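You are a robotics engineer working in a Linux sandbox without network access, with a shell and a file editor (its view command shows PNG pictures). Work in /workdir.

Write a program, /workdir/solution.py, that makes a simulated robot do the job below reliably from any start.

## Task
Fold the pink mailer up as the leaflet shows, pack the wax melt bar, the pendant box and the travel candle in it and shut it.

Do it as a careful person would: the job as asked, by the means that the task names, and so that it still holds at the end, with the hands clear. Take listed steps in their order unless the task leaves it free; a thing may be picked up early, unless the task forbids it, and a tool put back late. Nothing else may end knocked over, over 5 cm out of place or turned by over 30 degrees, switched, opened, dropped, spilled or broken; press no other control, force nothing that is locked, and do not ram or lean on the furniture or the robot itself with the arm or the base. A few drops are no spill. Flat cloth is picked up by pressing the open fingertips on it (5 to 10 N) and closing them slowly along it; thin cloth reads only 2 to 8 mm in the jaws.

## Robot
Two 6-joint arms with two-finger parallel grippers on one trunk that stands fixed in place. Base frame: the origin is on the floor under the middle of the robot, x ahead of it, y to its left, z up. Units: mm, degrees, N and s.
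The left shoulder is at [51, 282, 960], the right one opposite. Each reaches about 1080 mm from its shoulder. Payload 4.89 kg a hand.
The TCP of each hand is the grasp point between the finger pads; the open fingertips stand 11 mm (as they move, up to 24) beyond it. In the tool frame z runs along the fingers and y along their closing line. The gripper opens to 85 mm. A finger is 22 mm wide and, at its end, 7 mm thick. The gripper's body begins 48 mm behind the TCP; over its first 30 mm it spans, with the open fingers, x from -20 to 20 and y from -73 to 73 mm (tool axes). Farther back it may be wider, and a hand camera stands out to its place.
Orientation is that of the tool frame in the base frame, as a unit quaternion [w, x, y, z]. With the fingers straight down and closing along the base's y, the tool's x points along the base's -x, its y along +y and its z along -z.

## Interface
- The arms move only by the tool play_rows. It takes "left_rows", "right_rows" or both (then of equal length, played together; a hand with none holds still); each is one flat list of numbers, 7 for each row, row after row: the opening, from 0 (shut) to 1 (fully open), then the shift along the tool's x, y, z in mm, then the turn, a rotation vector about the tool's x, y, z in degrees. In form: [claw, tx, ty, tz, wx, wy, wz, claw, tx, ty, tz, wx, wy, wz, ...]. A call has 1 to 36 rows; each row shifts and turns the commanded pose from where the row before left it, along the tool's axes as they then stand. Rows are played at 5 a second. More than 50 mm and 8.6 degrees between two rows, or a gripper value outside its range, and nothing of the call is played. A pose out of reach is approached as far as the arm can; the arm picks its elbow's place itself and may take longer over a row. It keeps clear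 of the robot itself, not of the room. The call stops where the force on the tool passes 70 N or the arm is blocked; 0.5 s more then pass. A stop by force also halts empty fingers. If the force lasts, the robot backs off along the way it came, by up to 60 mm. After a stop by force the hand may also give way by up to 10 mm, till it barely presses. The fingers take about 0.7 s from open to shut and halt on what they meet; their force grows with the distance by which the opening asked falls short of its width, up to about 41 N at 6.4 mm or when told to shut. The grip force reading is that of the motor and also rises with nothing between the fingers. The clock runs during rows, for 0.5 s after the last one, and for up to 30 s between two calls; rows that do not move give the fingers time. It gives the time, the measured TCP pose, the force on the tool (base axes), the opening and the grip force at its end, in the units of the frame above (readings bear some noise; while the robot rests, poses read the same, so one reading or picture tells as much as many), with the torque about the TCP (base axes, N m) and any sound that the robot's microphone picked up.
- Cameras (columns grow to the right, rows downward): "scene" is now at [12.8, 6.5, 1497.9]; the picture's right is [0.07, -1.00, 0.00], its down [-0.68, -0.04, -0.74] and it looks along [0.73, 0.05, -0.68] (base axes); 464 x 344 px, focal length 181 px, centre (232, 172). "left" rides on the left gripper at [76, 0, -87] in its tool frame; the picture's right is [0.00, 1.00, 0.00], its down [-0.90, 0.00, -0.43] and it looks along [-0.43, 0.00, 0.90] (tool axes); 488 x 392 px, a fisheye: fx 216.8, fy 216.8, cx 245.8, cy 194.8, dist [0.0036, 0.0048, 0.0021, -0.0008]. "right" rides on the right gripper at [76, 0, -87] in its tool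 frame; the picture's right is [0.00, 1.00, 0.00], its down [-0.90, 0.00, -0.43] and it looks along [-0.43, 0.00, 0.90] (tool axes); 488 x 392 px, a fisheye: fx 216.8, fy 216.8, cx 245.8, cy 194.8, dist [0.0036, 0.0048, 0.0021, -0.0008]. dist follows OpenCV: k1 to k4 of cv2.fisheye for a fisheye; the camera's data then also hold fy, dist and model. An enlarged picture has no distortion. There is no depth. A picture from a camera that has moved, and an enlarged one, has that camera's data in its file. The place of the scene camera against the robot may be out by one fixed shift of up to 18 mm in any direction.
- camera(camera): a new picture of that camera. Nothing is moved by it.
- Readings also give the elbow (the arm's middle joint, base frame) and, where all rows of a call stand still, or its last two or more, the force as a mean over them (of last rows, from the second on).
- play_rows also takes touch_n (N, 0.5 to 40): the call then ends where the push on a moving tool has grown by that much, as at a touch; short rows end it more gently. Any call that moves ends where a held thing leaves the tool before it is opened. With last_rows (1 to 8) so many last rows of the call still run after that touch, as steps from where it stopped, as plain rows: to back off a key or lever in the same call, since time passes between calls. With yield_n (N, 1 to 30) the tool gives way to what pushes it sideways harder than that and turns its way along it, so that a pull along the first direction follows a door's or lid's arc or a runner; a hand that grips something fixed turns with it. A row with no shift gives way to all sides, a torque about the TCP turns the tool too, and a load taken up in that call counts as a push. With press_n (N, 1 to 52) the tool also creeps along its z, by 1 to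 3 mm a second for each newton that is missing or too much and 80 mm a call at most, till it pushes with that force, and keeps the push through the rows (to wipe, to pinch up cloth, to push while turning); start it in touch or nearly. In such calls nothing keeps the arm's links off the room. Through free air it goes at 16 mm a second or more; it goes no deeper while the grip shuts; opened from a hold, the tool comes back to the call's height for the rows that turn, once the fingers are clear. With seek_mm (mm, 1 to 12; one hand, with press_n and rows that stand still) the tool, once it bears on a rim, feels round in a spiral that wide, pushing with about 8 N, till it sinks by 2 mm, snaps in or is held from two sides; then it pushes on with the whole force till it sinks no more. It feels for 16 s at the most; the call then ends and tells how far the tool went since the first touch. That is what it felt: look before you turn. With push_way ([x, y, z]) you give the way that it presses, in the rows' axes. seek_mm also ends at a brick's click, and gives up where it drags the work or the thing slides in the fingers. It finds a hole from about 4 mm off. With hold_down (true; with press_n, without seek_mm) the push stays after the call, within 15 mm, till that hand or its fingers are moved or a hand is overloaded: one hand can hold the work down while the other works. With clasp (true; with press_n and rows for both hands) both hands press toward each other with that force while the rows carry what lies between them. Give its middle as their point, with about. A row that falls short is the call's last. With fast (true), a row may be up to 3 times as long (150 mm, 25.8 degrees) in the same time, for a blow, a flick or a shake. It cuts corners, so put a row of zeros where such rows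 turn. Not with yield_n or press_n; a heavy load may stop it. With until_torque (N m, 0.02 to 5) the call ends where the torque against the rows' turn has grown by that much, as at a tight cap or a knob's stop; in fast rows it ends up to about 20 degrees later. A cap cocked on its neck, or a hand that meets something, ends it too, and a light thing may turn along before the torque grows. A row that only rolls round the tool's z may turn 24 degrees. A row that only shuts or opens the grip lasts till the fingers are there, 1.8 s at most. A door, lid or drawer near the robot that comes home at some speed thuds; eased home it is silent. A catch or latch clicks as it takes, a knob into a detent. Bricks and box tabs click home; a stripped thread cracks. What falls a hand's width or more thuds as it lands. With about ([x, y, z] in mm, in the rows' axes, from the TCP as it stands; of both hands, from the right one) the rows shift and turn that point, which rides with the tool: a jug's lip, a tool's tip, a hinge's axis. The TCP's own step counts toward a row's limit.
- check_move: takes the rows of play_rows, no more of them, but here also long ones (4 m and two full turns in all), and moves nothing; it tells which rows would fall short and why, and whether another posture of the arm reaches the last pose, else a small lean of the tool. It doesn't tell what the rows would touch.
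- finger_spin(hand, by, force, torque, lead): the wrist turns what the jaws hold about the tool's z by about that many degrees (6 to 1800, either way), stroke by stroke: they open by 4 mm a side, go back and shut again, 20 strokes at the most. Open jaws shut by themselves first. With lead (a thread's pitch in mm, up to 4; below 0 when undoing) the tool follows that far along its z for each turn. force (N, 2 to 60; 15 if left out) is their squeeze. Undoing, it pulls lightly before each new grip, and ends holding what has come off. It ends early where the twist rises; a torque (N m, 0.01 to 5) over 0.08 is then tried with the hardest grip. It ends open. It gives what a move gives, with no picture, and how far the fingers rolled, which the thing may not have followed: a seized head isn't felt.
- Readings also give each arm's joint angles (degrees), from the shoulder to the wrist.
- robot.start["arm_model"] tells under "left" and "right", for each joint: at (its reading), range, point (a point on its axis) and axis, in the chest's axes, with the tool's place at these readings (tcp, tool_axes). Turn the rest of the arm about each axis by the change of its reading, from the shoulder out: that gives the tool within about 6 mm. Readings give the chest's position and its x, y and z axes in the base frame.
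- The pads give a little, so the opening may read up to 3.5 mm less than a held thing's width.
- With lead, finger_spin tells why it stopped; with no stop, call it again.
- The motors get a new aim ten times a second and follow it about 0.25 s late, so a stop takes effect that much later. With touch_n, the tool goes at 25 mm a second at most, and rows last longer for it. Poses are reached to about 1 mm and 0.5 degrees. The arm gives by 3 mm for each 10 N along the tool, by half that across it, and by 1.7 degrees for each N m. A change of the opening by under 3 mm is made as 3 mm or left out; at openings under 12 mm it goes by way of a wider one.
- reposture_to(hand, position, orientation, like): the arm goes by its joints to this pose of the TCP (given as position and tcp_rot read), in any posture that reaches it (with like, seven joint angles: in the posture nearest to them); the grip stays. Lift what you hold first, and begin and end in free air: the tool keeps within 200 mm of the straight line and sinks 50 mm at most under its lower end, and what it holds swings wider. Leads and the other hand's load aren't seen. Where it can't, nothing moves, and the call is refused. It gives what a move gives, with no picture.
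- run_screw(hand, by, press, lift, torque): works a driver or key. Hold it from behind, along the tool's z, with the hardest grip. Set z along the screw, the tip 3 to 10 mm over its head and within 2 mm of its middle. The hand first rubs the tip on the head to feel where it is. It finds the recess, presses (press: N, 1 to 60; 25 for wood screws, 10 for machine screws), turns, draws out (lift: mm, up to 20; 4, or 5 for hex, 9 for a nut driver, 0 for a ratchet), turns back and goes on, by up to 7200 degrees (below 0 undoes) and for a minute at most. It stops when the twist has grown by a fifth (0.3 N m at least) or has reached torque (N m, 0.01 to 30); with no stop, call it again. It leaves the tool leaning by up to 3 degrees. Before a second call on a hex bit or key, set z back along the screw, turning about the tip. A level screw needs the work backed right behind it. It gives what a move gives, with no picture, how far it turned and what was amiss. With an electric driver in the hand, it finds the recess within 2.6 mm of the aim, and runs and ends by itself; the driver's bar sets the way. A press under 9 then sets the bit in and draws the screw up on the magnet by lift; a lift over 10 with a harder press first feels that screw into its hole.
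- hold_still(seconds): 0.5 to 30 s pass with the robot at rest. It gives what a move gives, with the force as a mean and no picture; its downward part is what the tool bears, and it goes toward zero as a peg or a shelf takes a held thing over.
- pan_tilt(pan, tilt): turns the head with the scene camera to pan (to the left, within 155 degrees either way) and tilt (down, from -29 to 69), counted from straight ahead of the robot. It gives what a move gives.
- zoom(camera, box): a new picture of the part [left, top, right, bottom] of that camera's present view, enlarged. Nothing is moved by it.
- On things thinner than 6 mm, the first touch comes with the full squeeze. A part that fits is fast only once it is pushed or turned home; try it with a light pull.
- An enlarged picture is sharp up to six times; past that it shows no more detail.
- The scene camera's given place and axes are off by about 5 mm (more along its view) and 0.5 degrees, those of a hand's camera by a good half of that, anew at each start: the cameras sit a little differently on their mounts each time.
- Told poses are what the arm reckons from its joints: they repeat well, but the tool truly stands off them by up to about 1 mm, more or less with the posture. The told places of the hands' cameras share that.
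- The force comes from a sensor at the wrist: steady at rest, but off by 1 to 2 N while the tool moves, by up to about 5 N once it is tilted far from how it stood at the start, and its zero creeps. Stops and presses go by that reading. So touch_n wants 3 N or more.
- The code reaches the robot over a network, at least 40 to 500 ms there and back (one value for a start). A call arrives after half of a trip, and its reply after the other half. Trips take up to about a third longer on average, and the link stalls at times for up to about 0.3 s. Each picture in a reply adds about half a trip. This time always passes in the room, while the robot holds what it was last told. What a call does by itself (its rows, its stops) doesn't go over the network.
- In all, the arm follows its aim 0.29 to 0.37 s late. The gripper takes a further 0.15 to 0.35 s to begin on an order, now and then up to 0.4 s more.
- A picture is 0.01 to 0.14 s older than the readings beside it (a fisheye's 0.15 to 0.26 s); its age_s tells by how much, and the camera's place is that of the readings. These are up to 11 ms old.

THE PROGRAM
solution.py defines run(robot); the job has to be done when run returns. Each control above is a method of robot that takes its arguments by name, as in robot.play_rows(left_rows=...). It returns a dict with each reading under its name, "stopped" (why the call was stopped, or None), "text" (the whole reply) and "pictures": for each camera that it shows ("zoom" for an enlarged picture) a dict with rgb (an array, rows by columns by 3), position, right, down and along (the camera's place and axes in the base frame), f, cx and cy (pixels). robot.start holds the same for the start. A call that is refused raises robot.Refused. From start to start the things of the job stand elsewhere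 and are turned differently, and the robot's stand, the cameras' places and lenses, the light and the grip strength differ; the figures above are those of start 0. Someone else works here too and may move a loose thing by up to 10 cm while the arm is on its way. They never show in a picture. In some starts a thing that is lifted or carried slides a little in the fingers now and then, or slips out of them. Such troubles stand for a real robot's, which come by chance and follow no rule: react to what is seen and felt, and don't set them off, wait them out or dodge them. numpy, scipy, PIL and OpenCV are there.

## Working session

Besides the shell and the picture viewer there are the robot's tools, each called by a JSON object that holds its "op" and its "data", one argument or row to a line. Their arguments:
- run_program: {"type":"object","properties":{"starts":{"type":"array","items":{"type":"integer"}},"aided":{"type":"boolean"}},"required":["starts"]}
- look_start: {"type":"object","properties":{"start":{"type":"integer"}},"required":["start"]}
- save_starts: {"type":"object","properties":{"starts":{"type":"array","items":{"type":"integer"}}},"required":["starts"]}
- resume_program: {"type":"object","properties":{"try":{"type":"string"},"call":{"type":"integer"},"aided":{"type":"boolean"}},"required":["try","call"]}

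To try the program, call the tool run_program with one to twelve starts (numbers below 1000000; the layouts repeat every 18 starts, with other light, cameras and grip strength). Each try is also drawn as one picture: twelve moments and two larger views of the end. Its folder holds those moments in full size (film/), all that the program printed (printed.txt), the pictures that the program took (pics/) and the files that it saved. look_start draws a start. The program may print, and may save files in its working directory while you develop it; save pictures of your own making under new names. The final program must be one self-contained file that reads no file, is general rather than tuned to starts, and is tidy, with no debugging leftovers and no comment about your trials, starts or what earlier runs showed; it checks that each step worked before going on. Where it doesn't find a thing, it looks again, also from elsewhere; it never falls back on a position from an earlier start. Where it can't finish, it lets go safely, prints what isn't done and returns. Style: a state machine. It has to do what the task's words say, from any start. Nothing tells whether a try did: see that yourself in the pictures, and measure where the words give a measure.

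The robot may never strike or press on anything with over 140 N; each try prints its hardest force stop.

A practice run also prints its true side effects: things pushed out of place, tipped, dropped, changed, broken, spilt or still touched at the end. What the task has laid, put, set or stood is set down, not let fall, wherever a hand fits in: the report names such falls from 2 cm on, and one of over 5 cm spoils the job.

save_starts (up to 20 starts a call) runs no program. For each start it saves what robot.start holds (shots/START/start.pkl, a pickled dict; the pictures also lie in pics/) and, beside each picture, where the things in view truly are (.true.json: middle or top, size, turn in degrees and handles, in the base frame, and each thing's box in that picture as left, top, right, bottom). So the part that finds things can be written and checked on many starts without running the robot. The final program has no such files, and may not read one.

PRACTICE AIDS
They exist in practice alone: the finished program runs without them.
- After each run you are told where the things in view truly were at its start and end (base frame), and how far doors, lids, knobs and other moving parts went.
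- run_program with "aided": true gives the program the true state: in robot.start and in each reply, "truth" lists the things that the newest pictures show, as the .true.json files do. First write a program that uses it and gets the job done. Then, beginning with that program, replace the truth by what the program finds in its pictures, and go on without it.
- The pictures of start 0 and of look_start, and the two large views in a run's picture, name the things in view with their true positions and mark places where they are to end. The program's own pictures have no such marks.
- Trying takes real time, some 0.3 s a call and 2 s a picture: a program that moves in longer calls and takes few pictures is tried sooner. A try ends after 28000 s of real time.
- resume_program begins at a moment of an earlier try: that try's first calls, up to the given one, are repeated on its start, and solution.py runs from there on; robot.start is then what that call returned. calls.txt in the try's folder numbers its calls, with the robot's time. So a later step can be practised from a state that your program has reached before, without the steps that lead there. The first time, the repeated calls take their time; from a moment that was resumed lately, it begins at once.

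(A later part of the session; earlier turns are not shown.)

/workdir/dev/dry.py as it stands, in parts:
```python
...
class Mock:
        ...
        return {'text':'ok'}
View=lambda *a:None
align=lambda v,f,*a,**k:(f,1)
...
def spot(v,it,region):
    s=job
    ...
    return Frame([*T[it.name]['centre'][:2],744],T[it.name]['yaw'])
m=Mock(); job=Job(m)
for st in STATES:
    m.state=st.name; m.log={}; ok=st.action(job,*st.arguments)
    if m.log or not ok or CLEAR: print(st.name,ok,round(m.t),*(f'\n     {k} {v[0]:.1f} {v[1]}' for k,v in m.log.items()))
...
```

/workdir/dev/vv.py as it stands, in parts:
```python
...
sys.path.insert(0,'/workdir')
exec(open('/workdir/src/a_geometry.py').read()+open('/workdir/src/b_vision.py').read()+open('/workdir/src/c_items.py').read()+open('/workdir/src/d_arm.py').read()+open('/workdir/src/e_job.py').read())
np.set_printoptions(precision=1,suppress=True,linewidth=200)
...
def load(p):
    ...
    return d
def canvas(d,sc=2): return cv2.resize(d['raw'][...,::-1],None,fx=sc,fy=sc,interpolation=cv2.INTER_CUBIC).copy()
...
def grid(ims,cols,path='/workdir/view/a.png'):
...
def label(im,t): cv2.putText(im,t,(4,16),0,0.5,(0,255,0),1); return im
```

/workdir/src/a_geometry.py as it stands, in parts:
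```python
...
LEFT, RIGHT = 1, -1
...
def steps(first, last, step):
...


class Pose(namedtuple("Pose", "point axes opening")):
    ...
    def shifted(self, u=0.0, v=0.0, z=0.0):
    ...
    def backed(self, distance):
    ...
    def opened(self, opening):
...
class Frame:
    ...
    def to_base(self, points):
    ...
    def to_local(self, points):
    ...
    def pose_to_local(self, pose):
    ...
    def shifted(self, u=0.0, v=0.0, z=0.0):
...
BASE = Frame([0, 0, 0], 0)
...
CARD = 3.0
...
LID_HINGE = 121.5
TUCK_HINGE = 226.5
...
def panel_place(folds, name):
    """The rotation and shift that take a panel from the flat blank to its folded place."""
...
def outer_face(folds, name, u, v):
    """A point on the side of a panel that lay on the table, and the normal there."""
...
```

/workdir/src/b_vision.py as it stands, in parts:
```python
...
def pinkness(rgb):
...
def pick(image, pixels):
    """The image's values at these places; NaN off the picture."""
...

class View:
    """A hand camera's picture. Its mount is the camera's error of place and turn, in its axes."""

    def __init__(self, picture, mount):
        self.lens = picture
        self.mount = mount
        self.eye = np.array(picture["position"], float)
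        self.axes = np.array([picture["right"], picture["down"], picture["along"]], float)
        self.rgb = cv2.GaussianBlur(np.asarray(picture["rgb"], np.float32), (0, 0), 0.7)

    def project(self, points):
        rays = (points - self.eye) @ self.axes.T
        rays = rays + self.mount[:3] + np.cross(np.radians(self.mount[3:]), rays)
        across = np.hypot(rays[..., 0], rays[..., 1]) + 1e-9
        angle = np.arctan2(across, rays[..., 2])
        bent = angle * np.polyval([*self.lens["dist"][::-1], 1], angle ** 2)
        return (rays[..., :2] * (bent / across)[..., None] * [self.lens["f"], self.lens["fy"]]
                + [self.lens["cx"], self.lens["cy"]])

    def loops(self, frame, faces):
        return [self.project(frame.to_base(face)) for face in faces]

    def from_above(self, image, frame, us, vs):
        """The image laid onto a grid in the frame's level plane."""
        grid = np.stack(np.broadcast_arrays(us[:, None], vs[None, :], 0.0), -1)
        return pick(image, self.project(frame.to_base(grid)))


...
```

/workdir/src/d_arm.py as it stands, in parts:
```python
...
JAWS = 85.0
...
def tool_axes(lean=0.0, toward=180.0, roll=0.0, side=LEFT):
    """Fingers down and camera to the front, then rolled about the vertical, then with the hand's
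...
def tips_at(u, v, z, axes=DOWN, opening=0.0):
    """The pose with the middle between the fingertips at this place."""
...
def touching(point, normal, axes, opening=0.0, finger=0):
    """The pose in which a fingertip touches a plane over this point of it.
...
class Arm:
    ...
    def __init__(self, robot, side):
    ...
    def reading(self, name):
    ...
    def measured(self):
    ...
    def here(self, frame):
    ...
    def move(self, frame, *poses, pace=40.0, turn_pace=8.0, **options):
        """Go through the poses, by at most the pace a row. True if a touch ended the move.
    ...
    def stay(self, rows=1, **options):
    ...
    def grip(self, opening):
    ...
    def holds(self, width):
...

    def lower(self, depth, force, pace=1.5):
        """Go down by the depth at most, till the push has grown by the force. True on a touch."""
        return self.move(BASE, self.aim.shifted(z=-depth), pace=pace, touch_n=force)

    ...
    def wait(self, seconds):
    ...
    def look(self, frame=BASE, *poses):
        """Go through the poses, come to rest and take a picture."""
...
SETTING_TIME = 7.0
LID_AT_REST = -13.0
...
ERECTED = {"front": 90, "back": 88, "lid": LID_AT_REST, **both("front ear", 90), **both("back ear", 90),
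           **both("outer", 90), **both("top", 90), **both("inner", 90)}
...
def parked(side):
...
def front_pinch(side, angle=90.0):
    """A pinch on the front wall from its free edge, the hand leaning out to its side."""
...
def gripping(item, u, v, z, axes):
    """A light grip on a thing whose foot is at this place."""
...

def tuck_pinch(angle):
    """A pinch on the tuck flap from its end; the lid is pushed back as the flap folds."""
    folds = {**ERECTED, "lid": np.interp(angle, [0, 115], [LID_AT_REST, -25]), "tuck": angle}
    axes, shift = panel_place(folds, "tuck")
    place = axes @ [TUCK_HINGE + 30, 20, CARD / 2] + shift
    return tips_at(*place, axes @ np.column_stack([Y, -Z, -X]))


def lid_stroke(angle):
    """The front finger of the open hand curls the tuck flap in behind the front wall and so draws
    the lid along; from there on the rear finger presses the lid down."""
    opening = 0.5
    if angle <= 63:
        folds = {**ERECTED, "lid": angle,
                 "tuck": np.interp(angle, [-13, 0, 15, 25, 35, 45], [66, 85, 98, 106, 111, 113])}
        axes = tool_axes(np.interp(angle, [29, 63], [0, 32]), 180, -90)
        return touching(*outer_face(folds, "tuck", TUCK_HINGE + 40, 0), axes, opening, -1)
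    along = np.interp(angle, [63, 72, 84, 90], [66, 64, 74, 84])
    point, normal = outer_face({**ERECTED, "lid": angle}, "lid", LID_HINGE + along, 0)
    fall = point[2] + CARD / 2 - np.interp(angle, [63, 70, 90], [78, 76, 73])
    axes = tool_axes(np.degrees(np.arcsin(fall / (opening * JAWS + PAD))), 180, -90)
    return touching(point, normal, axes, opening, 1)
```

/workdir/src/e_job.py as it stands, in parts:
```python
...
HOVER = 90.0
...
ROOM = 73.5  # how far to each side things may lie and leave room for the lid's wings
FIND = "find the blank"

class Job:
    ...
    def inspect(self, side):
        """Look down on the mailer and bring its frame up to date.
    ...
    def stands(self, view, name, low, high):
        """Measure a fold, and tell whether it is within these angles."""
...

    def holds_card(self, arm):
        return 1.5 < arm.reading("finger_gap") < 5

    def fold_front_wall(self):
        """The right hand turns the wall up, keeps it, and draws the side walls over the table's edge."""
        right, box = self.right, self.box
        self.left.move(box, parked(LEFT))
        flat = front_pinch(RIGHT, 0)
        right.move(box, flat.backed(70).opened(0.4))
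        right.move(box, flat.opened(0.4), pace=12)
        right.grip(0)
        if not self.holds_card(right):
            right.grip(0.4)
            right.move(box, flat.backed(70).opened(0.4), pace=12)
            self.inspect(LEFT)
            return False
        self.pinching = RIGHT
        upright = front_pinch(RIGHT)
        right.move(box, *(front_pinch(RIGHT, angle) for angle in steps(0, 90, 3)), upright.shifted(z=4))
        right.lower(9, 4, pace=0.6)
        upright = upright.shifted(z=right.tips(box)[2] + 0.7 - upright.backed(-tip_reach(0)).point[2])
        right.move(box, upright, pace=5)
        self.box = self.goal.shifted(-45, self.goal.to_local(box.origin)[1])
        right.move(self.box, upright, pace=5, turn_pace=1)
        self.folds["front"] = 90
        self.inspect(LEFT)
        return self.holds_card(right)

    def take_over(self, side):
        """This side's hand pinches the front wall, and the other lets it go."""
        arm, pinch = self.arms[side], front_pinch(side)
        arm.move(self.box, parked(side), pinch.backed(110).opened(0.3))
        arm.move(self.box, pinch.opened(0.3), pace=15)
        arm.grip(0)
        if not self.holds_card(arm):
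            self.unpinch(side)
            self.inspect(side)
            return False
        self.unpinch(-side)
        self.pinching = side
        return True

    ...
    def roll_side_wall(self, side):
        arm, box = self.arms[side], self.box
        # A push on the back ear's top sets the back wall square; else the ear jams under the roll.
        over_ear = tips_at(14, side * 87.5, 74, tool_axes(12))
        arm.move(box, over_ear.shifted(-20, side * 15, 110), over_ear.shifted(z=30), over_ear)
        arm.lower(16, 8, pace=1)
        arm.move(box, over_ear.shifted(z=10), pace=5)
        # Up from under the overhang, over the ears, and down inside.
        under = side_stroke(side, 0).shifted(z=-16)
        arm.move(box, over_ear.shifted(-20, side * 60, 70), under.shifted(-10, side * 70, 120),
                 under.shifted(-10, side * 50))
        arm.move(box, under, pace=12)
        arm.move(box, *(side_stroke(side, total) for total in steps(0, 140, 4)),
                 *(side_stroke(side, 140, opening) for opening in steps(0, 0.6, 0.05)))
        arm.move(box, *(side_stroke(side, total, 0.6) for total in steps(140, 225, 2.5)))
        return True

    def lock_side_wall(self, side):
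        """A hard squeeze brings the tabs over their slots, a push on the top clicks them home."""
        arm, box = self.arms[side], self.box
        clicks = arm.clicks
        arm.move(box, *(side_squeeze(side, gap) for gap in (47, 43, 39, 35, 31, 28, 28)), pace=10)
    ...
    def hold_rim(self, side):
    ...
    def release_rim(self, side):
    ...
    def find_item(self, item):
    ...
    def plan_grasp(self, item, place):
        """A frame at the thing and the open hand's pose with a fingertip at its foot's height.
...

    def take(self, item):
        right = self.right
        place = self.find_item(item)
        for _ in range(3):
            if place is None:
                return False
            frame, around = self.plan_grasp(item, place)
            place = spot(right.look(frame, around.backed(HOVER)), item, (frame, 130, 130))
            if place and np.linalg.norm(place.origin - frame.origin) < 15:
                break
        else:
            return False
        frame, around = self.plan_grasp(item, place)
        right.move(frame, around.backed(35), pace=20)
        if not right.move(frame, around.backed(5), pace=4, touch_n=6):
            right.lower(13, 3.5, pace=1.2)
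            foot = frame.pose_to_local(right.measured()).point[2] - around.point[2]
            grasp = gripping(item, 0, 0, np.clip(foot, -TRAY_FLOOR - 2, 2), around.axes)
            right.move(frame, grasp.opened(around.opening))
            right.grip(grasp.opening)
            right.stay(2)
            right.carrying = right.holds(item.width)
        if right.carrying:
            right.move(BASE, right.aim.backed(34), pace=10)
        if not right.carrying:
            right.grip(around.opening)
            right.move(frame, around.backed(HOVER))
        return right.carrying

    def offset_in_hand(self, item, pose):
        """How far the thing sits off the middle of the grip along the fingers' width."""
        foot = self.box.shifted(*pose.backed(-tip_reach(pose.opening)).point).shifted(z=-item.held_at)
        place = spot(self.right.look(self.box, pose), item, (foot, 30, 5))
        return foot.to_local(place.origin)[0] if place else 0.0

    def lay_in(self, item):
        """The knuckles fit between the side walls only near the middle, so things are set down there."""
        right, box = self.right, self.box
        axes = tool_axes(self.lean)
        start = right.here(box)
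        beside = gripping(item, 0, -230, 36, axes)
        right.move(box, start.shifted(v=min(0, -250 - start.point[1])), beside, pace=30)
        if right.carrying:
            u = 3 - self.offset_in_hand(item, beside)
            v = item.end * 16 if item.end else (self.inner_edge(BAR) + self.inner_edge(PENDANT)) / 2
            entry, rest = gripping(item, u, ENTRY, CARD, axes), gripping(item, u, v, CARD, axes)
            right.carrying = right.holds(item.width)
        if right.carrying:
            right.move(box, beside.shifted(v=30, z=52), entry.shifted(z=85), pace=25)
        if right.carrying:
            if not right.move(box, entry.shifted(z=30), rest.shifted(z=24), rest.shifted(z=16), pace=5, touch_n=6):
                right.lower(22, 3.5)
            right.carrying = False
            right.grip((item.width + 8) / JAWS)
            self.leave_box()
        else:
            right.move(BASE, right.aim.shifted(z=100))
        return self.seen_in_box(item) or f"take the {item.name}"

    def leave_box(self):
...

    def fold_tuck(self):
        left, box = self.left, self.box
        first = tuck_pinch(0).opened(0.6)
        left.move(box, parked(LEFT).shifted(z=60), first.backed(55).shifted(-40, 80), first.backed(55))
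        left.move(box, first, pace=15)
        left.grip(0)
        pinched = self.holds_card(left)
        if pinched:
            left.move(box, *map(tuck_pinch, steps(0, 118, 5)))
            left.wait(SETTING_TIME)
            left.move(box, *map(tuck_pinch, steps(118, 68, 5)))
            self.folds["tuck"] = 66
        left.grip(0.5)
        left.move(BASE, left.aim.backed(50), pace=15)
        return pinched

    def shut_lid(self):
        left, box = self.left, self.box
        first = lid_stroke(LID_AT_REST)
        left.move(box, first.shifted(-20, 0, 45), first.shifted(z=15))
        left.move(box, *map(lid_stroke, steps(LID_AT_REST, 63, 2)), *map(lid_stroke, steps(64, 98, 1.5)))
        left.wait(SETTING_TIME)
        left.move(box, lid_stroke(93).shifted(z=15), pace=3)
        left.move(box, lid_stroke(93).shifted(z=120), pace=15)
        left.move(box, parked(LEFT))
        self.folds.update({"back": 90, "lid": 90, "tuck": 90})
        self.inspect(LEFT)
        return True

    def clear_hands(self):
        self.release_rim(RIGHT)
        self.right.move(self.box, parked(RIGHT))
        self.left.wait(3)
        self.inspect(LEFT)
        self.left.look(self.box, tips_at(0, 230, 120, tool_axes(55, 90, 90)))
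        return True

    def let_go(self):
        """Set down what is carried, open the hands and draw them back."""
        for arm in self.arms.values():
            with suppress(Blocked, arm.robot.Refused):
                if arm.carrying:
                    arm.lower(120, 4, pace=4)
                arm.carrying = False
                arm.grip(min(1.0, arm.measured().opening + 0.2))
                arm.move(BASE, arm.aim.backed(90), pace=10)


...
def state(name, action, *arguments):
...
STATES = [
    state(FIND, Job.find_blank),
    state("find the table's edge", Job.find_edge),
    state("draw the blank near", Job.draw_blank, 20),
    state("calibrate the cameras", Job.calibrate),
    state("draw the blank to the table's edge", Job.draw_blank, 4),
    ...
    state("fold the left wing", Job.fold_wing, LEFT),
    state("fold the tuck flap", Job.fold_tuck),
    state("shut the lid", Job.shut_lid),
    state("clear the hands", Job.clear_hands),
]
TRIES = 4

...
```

```bash
cd /workdir
grep -H "out of reach" runs/041_*/log.txt | sed -E 's/ +/ /g; s/\|.*(left|right) hand out/ out/' | cut -c1-220 | head; grep -H "False" runs/041_*/log.txt | cut -c1-80; for r in runs/041_*; do echo -n "$r drags: "; sed -n '/^== draw the blank near/,/^== fold the back/p' $r/log.txt | grep -c "^ *[0-9]* .*3r.*press_n"; grep -h "^=> draw\|^=> fold the front\|^=> set the box" $r/log.txt | sed -E 's/.*(box \[)/\1/; s/ +/ /g' | tr '\n' ';' ; echo; done
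cat > /tmp/e3.py <<'E'
exec(open('/workdir/dev/vv.py').read())
ims=[]
for r in ['041_start23','041_start98']:
    ps=sorted(glob.glob(f'/workdir/runs/{r}/v*.pkl'))
    for p in [ps[-2],ps[-1]]:
        d=load(p); im=canvas(d,1); ims.append(label(im,f"{r[4:]} {p[-8:-4]} {d['state']}"))
grid(ims,2)
E
python3 /tmp/e3.py
```

```text
runs/041_start128/log.txt:=> take the travel candle: False 633s real 999 melt[  
runs/041_start75/log.txt:=> take the wax melt bar: False 449s real 677 melt[ 176
runs/041_start75/log.txt:=> take the wax melt bar: False 463s real 697 melt[ 176
runs/041_start75/log.txt:=> take the wax melt bar: False 477s real 718 melt[ 175
runs/041_start75/log.txt:=> take the wax melt bar: False 492s real 739 melt[ 175
runs/041_start109 drags: 1
box [668. 139.] -1 z742 t0 err [-0.1 0.2 5.5] 0.5;box [668. 139.] -1 z742 t0 err [ 1.3 -0.9 0.1] -0.1;box [625. 140.] 0 z743 t1 err [ 0.5 -2.5 0.1] -0.7;box [696. 170.] 0 z742 t0 err [1. 0. 0.1] -0.5;
runs/041_start128 drags: 2
box [669. 193.] 0 z741 t0 err [ 0.7 3.2 -3.2] -0.8;box [669. 193.] 0 z741 t0 err [ 0.1 -0.4 -0.3] -0.7;box [622. 191.] 0 z742 t0 err [-0.3 1.6 -0.3] -0.6;box [694. 168.] 0 z742 t0 err [ 1.2 -0.1 -0.3] -0.0;
runs/041_start148 drags: 3
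box [673. 244.] -3 z742 t0 err [ 5.3 1.3 -0.5] -0.1;box [667. 248.] -1 z742 t0 err [-0.7 1.1 -0.8] 0.6;box [620. 246.] 1 z742 t0 err [ 0.9 1.9 -0.8] 0.3;box [694. 170.] 0 z742 t0 err [ 0.2 1. -0.8] 0.3;
runs/041_start23 drags: 2
box [675. 244.] -7 z741 t0 err [-3.7 2.4 8.9] -0.4;box [668. 248.] -2 z742 t0 err [ 0.2 0.9 -0.1] 0.1;box [620. 247.] 0 z742 t1 err [ 0.4 0.9 -0.1] 0.3;box [694. 168.] 0 z743 t1 err [ 0.3 1.5 -0.1] 0.3;
runs/041_start46 drags: 2
box [677. 249.] -6 z741 t0 err [-1.3 -1.1 6.6] -0.3;box [669. 247.] -2 z742 t0 err [ 1.4 -0. 0.4] -0.3;box [623. 246.] -1 z743 t1 err [1. 1.8 0.4] -0.3;box [693. 167.] 0 z742 t0 err [ 2.1 -0.7 0.4] -0.2;
runs/041_start67 drags: 3
box [672. 249.] 5 z742 t0 err [-0.9 1.2 -0.6] 0.1;box [666. 247.] 1 z742 t0 err [ 0.4 1. -0.7] 0.3;box [622. 246.] 0 z742 t1 err [-0.5 1.8 -0.7] -0.2;box [694. 169.] 0 z742 t0 err [ 2.2 0.4 -0.7] 0.3;
runs/041_start75 drags: 1
box [668. 246.] 1 z741 t0 err [0.2 1.1 0.1] -0.1;box [668. 246.] 1 z741 t0 err [-0.8 0.7 -0.6] -0.0;box [622. 246.] 0 z742 t1 err [ 0.3 -0.1 -0.6] 0.5;box [695. 170.] 0 z742 t0 err [ 0.7 0.3 -0.6] 0.1;
runs/041_start98 drags: 1
box [668. 244.] 0 z741 t0 err [-4.6 -0.8 5.1] -0.0;box [668. 244.] 0 z741 t0 err [ 0.8 -0.5 -0.2] -0.8;box [624. 243.] -1 z743 t1 err [ 0.3 0.5 -0.2] -0.4;box [694. 167.] 0 z741 t0 err [ 0.4 -0. -0.2] -1.0;
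```

View /workdir/view/a.png

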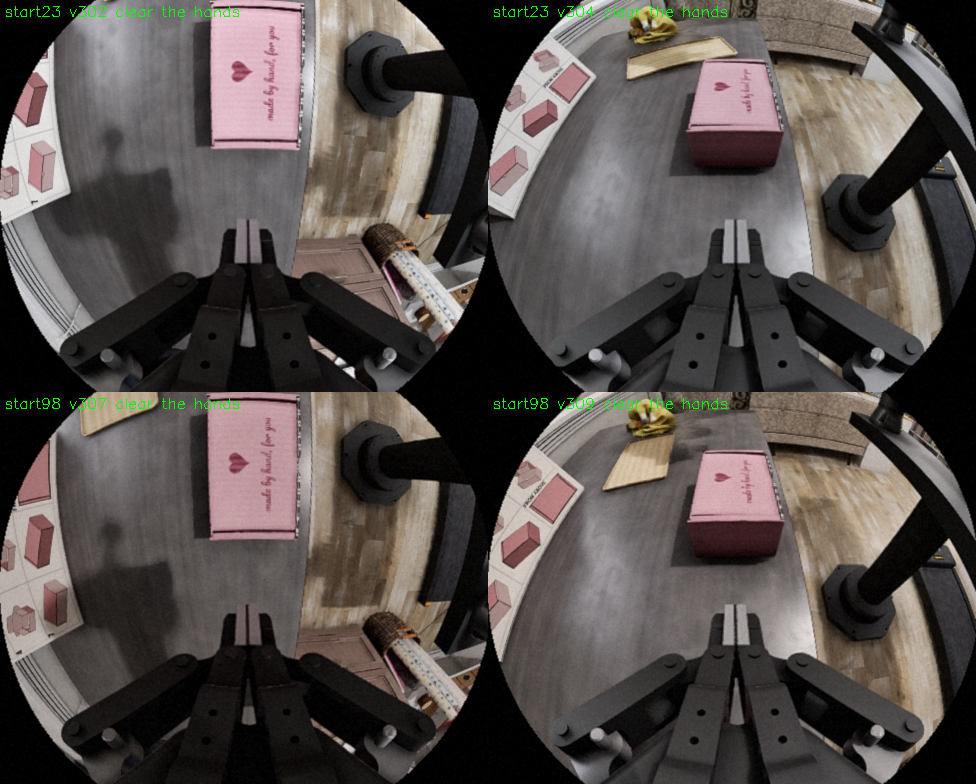

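```bash
cd /workdir; cp -r src src_041; python3 - <<'E'
def sub(path, old, new):
    s=open(path).read(); assert s.count(old)==1,(path,old[:60],s.count(old)); open(path,'w').write(s.replace(old,new))
def between(path, first, last, new):
    s=open(path).read(); i=s.index(first); j=s.index(last,i); open(path,'w').write(s[:i]+new+s[j:])
V='src/b_vision.py'; A='src/d_arm.py'; J='src/e_job.py'; G='src/a_geometry.py'
sub(V,'''    def from_above(self''','''    def shows_pink(self, frame, points):
        return pick(pinkness(self.rgb), self.project(frame.to_base(points))[None])[0] > 0.7

    def from_above(self''')
between(A,'def tuck_pinch','def lid_stroke','''def tuck_pinch(lid, tuck):
    """A pinch on the tuck flap from its end."""
    axes, shift = panel_place({**ERECTED, "lid": lid, "tuck": tuck}, "tuck")
    place = axes @ [TUCK_HINGE + 30, 20, CARD / 2] + shift
    return tips_at(*place, axes @ np.column_stack([Y, -Z, -X]))


''')
between(J,'    def fold_front_wall','    def take_over','''    def fold_front_wall(self):
        """The right hand turns the wall up, keeps it, and draws the side walls over the table's edge."""
        right, box = self.right, self.box
        self.left.move(box, parked(LEFT))
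        angle = self.folds.get("front", 0)
        first, upright = front_pinch(RIGHT, angle).opened(0.4), front_pinch(RIGHT)
        right.move(box, first.backed(70))
        right.move(box, first, pace=12)
        right.grip(0)
        if right.holds_card():
            right.move(box, *(front_pinch(RIGHT, each) for each in steps(angle, 90, 3)), upright.shifted(z=4))
            right.lower(9, 4, pace=0.6)
            upright = upright.shifted(z=box.pose_to_local(right.measured()).point[2] + 0.7 - upright.point[2])
            right.move(box, upright, pace=5)
            self.box = self.goal.shifted(-45, self.goal.to_local(box.origin)[1])
            right.move(self.box, upright, pace=5, turn_pace=1)
            self.folds["front"] = 90
        if right.holds_card():
            self.pinching = RIGHT
            self.inspect(LEFT)
            return True
        right.grip(0.4)
        right.move(BASE, right.aim.backed(70), pace=12)
        self.stands(self.inspect(LEFT), "front", 0, 90)
        return False

''')
sub(J,'''    def holds_card(self, arm):
        return 1.5 < arm.reading("finger_gap") < 5

''','')
s=open(J).read().replace('self.holds_card(arm)','arm.holds_card()').replace('self.holds_card(left)','left.holds_card()'); open(J,'w').write(s)
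sub(A,'''    def lower(self''','''    def holds_card(self):
        return bool(1.5 < self.reading("finger_gap") < 5)

    def lower(self''')
sub(J,'''steps(140, 225, 2.5)))
        return True
''','''steps(140, 225, 2.5)))
        lies_flat = arm.look().shows_pink(box, [(-35, side * v, 0) for v in steps(170, 220, 10)]).all()
        if lies_flat:
            arm.move(BASE, arm.aim.shifted(z=120), pace=15)
            self.inspect(side)
        return not lies_flat
''')
between(J,'    def take(self','    def offset_in_hand','''    def spot_nearby(self, item, frame, around):
        return spot(self.right.look(frame, around.backed(HOVER)), item, (frame, 130, 130))

    def take(self, item):
        right = self.right
        place = self.find_item(item)
        for _ in range(3):
            if place is None:
                return False
            frame, around = self.plan_grasp(item, place)
            place = self.spot_nearby(item, frame, around)
            if place and np.linalg.norm(place.origin - frame.origin) < 15:
                break
        else:
            return False
        frame, around = self.plan_grasp(item, place)
        right.move(frame, around.backed(35), pace=20)
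        if not right.move(frame, around.backed(5), pace=4, touch_n=6):
            right.lower(13, 3.5, pace=1.2)
        # The fingers stop on the tray, on the table beside it, on its rim, or on a thing.
        stop = frame.pose_to_local(right.measured()).point[2] - around.point[2]
        if stop > 8.5:
            self.make_room(item, frame, around)
            return False
        grasp = gripping(item, 0, 0, max(min(stop, 0), stop + 0.8 - item.held_at), around.axes)
        right.move(frame, grasp.opened(around.opening))
        right.grip(grasp.opening)
        right.stay(2)
        right.carrying = right.holds(item.width)
        if right.carrying:
            right.move(BASE, right.aim.backed(34), pace=10)
        if not right.carrying:
            right.grip(around.opening)
            right.move(frame, around.backed(HOVER))
        return right.carrying

    def make_room(self, item, frame, around):
        """If the thing lies where it was aimed at, it is slid away from what stopped a finger."""
        right = self.right
        unloaded = right.reading("torque")
        right.stay(6, press_n=6)
        stopped_side = np.sign((right.reading("torque") - unloaded) @ frame.axes[:, 0])
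        place = self.spot_nearby(item, frame, around)
        if place and np.linalg.norm(place.origin - frame.origin) < 6:
            on_top = touching(item.height * Z, Z, around.axes)
            right.move(frame, on_top.backed(50), on_top.backed(8), pace=20)
            right.lower(16, 3.5)
            right.stay(3, press_n=6)
            right.move(frame, right.here(frame).shifted(v=-18 * stopped_side), pace=3, press_n=6)
            right.move(BASE, right.aim.backed(HOVER), pace=20)

''')
between(J,'''        if right.carrying:
            if not right.move(box, entry.shifted(z=30)''','''        else:
            right.move(BASE, right.aim.shifted(z=100))''','''        if right.carrying:
            way_down = entry.shifted(z=30), rest.shifted(z=24), rest.shifted(z=16)
            if not right.move(box, *way_down, pace=5, touch_n=6):
                right.lower(22, 3.5)
            if right.carrying and right.here(box).point[2] > rest.point[2] + 35:
                right.move(box, entry.shifted(z=85), beside.shifted(v=30, z=52), pace=15)
                return False
            right.carrying = False
            right.grip((item.width + 8) / JAWS)
            self.leave_box()
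''')
between(J,'    def fold_tuck','    def let_go','''    def fold_tuck(self):
        """As the flap is folded, the lid is bent back so that it comes to rest wide open."""
        left, box = self.left, self.box
        lid, tuck = self.folds["lid"], self.folds.get("tuck", 0)
        first = tuck_pinch(lid, tuck).opened(0.6)
        left.move(box, parked(LEFT).shifted(z=60), first.backed(55).shifted(-40, 80), first.backed(55))
        left.move(box, first, pace=15)
        left.grip(0)
        pinched = left.holds_card()
        if pinched:
            bent_back = LID_AT_REST - 12 - (lid - LID_AT_REST) / 2
            left.move(box, *map(tuck_pinch, np.linspace(lid, bent_back, 25), np.linspace(tuck, 118, 25)))
            left.wait(SETTING_TIME)
            left.move(box, *map(tuck_pinch, np.linspace(bent_back, -20, 11), np.linspace(118, 68, 11)))
            self.folds.update({"lid": LID_AT_REST, "tuck": 66})
        left.grip(0.5)
        left.move(BASE, left.aim.backed(50), pace=15)
        return pinched

    def shut_lid(self):
        left, box = self.left, self.box
        angles = np.concatenate([steps(LID_AT_REST, 63, 2), steps(64, 98, 1.5)])
        stroke = [lid_stroke(angle) for angle in angles if angle > self.folds["lid"] - 6]
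        left.move(box, stroke[0].shifted(-20, 0, 45), stroke[0].shifted(z=15))
        left.move(box, *stroke)
        left.wait(SETTING_TIME)
        left.move(box, lid_stroke(93).shifted(z=15), pace=3)
        left.move(box, lid_stroke(93).shifted(z=190), pace=15)
        if self.lid_is_shut():
            return True
        # A lid that has sprung far open has missed the front wall with its flap.
        return False if self.folds["lid"] > 62 else FOLD_TUCK

    def lid_is_shut(self):
        """Seen level with the rim, a lid that is not shut stands out above it."""
        level = tips_at(0, 200, 118, tool_axes(75, 90, -90))
        view = self.left.look(self.box, level.shifted(z=130), level)
        self.left.move(self.box, tips_at(-20, 180, 250, tool_axes(20, 90, -90), 0.5))
        angles = steps(-20, 86, 1)
        edge = [outer_face({"back": 90, "lid": angle}, "lid", LID_HINGE + 90, 80)[0] for angle in angles]
        self.folds["lid"] = min(angles[view.shows_pink(self.box, edge)], default=90)
        return self.folds["lid"] == 90

    def clear_hands(self):
        self.release_rim(RIGHT)
        self.right.wait(3)
        if self.lid_is_shut():
            return True
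        self.hold_rim(RIGHT)
        return SHUT_LID if self.folds["lid"] > 62 else FOLD_TUCK

''')
sub(J,'FIND = "find the blank"','FIND, FOLD_TUCK, SHUT_LID = "find the blank", "fold the tuck flap", "shut the lid"')
sub(J,'state("fold the tuck flap",','state(FOLD_TUCK,'); sub(J,'state("shut the lid",','state(SHUT_LID,')
sub(J,'TRIES = 4','TRIES = 6')
E
python3 - <<'E'
p='/workdir/dev/dry.py'; s=open(p).read()
s=s.replace("View=lambda *a:None","class View:\n    def __init__(s,*a): pass\n    def shows_pink(s,f,p): return np.zeros(len(p),bool)")
s=s.replace("m=Mock(); job=Job(m)\nfor st in STATES:","m=Mock(); job=Job(m)\nEXTRA=[state('set',lambda j:j.folds.update(lid=52,tuck=66) or True),state('retuck',Job.fold_tuck),state('reshut',Job.shut_lid)]\nfor st in STATES+EXTRA:")
open(p,'w').write(s)
E
dev/build.sh; cd dev; python3 dry.py 17 c 2>&1 | cut -c1-170 | tail -22; cd ..; grep -h "search" runs/041_*/log.txt | awk '{print $NF}' | sort -n | head -8 | tr '\n' ' '; echo;  grep -h "align" runs/041_*/log.txt | awk '{print $NF}' | sort -n | head -20 | tr '\n' ' '; for r in runs/041_*; do sed -n '/^== calibrate/,/^=> calibrate/p' $r/log.txt | grep -E "align|edge" | sed -E 's/.*(share|strength)/\1/' | tr '\n' ' '; done
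```

```text
1325 solution.py
take the pendant box True 522
  lean 0.0 0
lay the pendant box in True 547
push the pendant box aside True 566
take the travel candle True 584
  lean 0.0 0
lay the travel candle in True 608
fold the right wing True 639
pass the rim to the right hand True 654
fold the left wing True 683
fold the tuck flap True 710
shut the lid True 746 
     left T -0.0 T:pad- call 223 row 1/36 [ 79.   0. 198.]
clear the hands True 760
set True 760
retuck True 789 
     left short 125.2 call 233 [528. 270. 828.] [ 21.  63. 123. 273. 127. -85.] 
     left T 1.5 T:back- call 236 row 3/25 [-40.  20. 138.] 
     left lid -2.9 lid:back- call 236 row 6/25 [-21.  20. 155.]
reshut True 824 
     left T 0.0 T:pad- call 241 row 1/36 [ 79.  -0. 198.]
layout 17 time 824.0000000000005 calls 246 pics 42 wrist y [-582.  788.]
0.59 0.60 0.62 0.62 0.65 0.66 0.68 0.68 
0.26 0.26 0.27 0.29 0.31 0.39 0.40 0.46 0.46 0.49 0.51 0.54 0.55 0.63 0.64 0.64 0.65 0.65 0.65 0.66 share 0.84 strength 0.39 share 0.84 strength 0.57 share 0.83 strength 0.35 share 0.85 strength 0.46 share 0.82 strength 0.42 share 0.80 strength 0.53 share 0.84 strength 0.44 share 0.83 strength 0.52 
```

```bash
cd /workdir; ls; wc -l src/*.py solution.py; cat dev/build.sh; cat dev/shim.py; ls runs | tail -20
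```

```text
__pycache__
dev
pics
runs
shots
solution.py
src
src_040
src_041
start0
view
   177 src/a_geometry.py
   218 src/b_vision.py
    33 src/c_items.py
   287 src/d_arm.py
   610 src/e_job.py
  1325 solution.py
  2650 total
#!/bin/bash
# build.sh [shim]: writes solution.py
cd /workdir; cat src/[a-e]_*.py > src/main.txt; cp src/main.txt solution.py
if [ -n "$1" ]; then cat dev/shim.py >> solution.py; for x in "${@:2}"; do echo "$x" >> solution.py; done; fi
python3 -m py_compile solution.py && wc -l solution.py


# ======== dev shim ========
import pickle, time, json
np.set_printoptions(precision=1, suppress=True, linewidth=200)
OPT = {}
SH = {'left front ear':'LFE','right front ear':'RFE','left back ear':'LBE','right back ear':'RBE','front wall':'F','back wall':'B','left outer wall':'LO','right outer wall':'RO','left wall top':'LT','right wall top':'RT','left inner wall':'LI','right inner wall':'RI','lid':'lid','left lid wing':'LW','right lid wing':'RW','tuck flap':'T'}
class Spy:
    def __init__(s, robot):
        s.robot = robot; s.start = robot.start; s.Refused = robot.Refused; s.n = 0; s.T = {}; s.now = {}; s.job = None; s.state = ''; s.log = open('log.txt', 'w'); s.clock = 0; s.note(robot.start)
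    def note(s, r):
        s.now = {t['name'].replace('pink mailer ', ''): t for t in r.get('truth', [])}; s.T.update(s.now); s.clock = r.get('clock', s.clock)
    def angles(s): return ' '.join(f"{v}={s.T[k]['now']:.0f}{'' if k in s.now else '?'}" for k, v in SH.items() if k in s.T and abs(s.T[k]['now']) > 1.5)
    def box(s):
        m = s.T.get('pink mailer')
        return Frame([*m['centre'][:2], 740], m['yaw'] + 90) if m else None
    def boxerr(s):
        b = s.box()
        if b is None or s.job.box is None: return ''
        m = s.T['pink mailer']
        return f"box {b.origin[:2]} {b.yaw:.0f} z{m['centre'][2]:.0f} t{m['tilt']} err {b.to_local(s.job.box.origin)} {wrap(s.job.box.yaw - b.yaw):.1f}"
    def items(s):
        b = s.box()
        return ' '.join(f"{i.name.split()[1]}{b.to_local(s.T[i.name]['centre']).round()}{wrap(s.T[i.name]['yaw'] - b.yaw, 180):.0f}t{s.T[i.name]['tilt']}" for i in ITEMS if i.name in s.T and b)
    def __getattr__(s, name):
        def call(**kw):
            t0 = time.time(); r = getattr(s.robot, name)(**kw); s.n += 1; s.note(r)
            extra = [l for l in r.get('text', '').split('\n') if l.strip() and not l.startswith(('left_', 'right_', 'clock', 'chest', 'head', 'taken', 'truth', 'left joints', 'right joints')) and 'of its own' not in l]
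            h = 'left' if 'left_rows' in kw else 'right' if 'right_rows' in kw else None; d = ''
            if name == 'play_rows':
                a = s.job.arms[LEFT if h == 'left' else RIGHT]; old = a.reply; a.reply = r
                d = f"{h[0]} {len(kw[h + '_rows']) // 7}r tips{a.tips(s.job.box or BASE)} F{a.reading('contact_force')} gap {a.reading('finger_gap'):.1f} grip {a.reading('grip_force'):.0f} " + ' '.join(f'{k}={v}' for k, v in kw.items() if k.endswith('_n')); a.reply = old
            if name == 'camera':
                p = dict(r['pictures'][kw['camera']]); p['rgb'] = cv2.imencode('.png', p['rgb'])[1]; j = s.job
                pickle.dump(dict(pic=p, cam=kw['camera'], state=s.state, T=s.T, seen=list(s.now), box=j.box and (j.box.origin, j.box.yaw), folds=j.folds, mounts=[j.left.mount, j.right.mount], aims=[tuple(j.left.aim), tuple(j.right.aim)]), open(f'v{s.n:03d}.pkl', 'wb'))
            packing = any(i.name in s.state for i in ITEMS)
            if name == 'check_move' and 'short' in r['text']: return r
            print(f"  {s.n} {s.clock:.0f}s {name} {d} | {s.items() if packing else s.angles()}", *(l[:200] for l in extra), file=s.log, flush=True)
            return r
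        return call
_run, _init, _play, _align, _search, _fa, _fe = run, Job.__init__, Arm.play, align, search, fold_angle, find_table_edge
def run(robot):
    global STATES, align, search, fold_angle, find_table_edge
    spy = Spy(robot); t0 = time.time()
    def init(job, r):
        _init(job, r); spy.job = job
        if 'resume' in OPT:
            d = pickle.load(open(OPT['resume'], 'rb')); spy.n = d['n']
            for k, v in d['frames'].items(): setattr(job, k, Frame(*v))
            for k, v in d['plain'].items(): setattr(job, k, v)
            for a, (aim, mount, carrying) in zip((job.left, job.right), d['arms']): a.aim = Pose(*aim); a.mount[:] = mount; a.carrying = carrying
        if 'setup' in OPT: OPT['setup'](job)
    def play(arm, poses, options):
        stop = _play(arm, poses, options); d = arm.measured().point - poses[-1].point
        if not stop and 'press_n' not in options and np.linalg.norm(d) > 4 and np.linalg.norm(arm.reading('contact_force')) < 8: print('   SHORT', d, file=spy.log)
        return stop
    def align(views, frame, looks, *a, **k):
        f, sh = _align(views, frame, looks, *a, **k); print(f'   align {f.origin} {f.yaw:.1f} moved {f.origin - frame.origin} share {sh:.2f}', file=spy.log); return f, sh
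    def search(*a):
        f, sc = _search(*a)
        if spy.state != 'find the blank': print(f'   search {f.origin} {f.yaw:.0f} score {sc:.2f}', file=spy.log)
        return f, sc
    def fold_angle(*a):
        r = _fa(*a); print(f'   fold {a[3]} {r[0]:.0f} score {r[1]:.2f}', file=spy.log); return r
    def find_table_edge(*a):
        r = _fe(*a); print(f'   edge {r[0].origin} {r[0].yaw:.2f} strength {r[1]:.2f}', file=spy.log); return r
    Job.__init__ = init; Arm.play = play
    def wrapped(state):
        def action(job, *a):
            spy.state = state.name; print(f'== {state.name} (after call {spy.n})', file=spy.log)
            pickle.dump(dict(n=spy.n, frames={k: (v.origin, v.yaw) for k, v in vars(job).items() if isinstance(v, Frame)}, plain={k: v for k, v in vars(job).items() if isinstance(v, (int, float, str, list, type(None))) or k == 'folds'}, arms=[(tuple(x.aim), x.mount, x.carrying) for x in (job.left, job.right)]), open(f's{spy.n:03d}.pkl', 'wb'))
            ok = state.action(job, *a); packing = any(i.name in state.name for i in ITEMS)
            print(f"=> {state.name}: {ok} {spy.clock:.0f}s real {time.time() - t0:.0f} {spy.items() if packing else spy.angles()} {spy.boxerr()}", file=spy.log, flush=True)
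            return ok
        return state._replace(action=action)
    names = [s.name for s in STATES]
    STATES = [wrapped(s) for s in STATES[names.index(OPT.get('first', names[0])):names.index(OPT.get('last', names[-1])) + 1] if not any(w in s.name for w in OPT.get('skip', ()))]
    _run(spy)
    print(spy.angles(), spy.items(), file=spy.log); spy.log.close()
037_start0
038_start0
039_start10
039_start3
039_start5
039_start8
040_start10
040_start11
040_start13
040_start16
040_start17
040_start5
041_start109
041_start128
041_start148
041_start23
041_start46
041_start67
041_start75
041_start98
```

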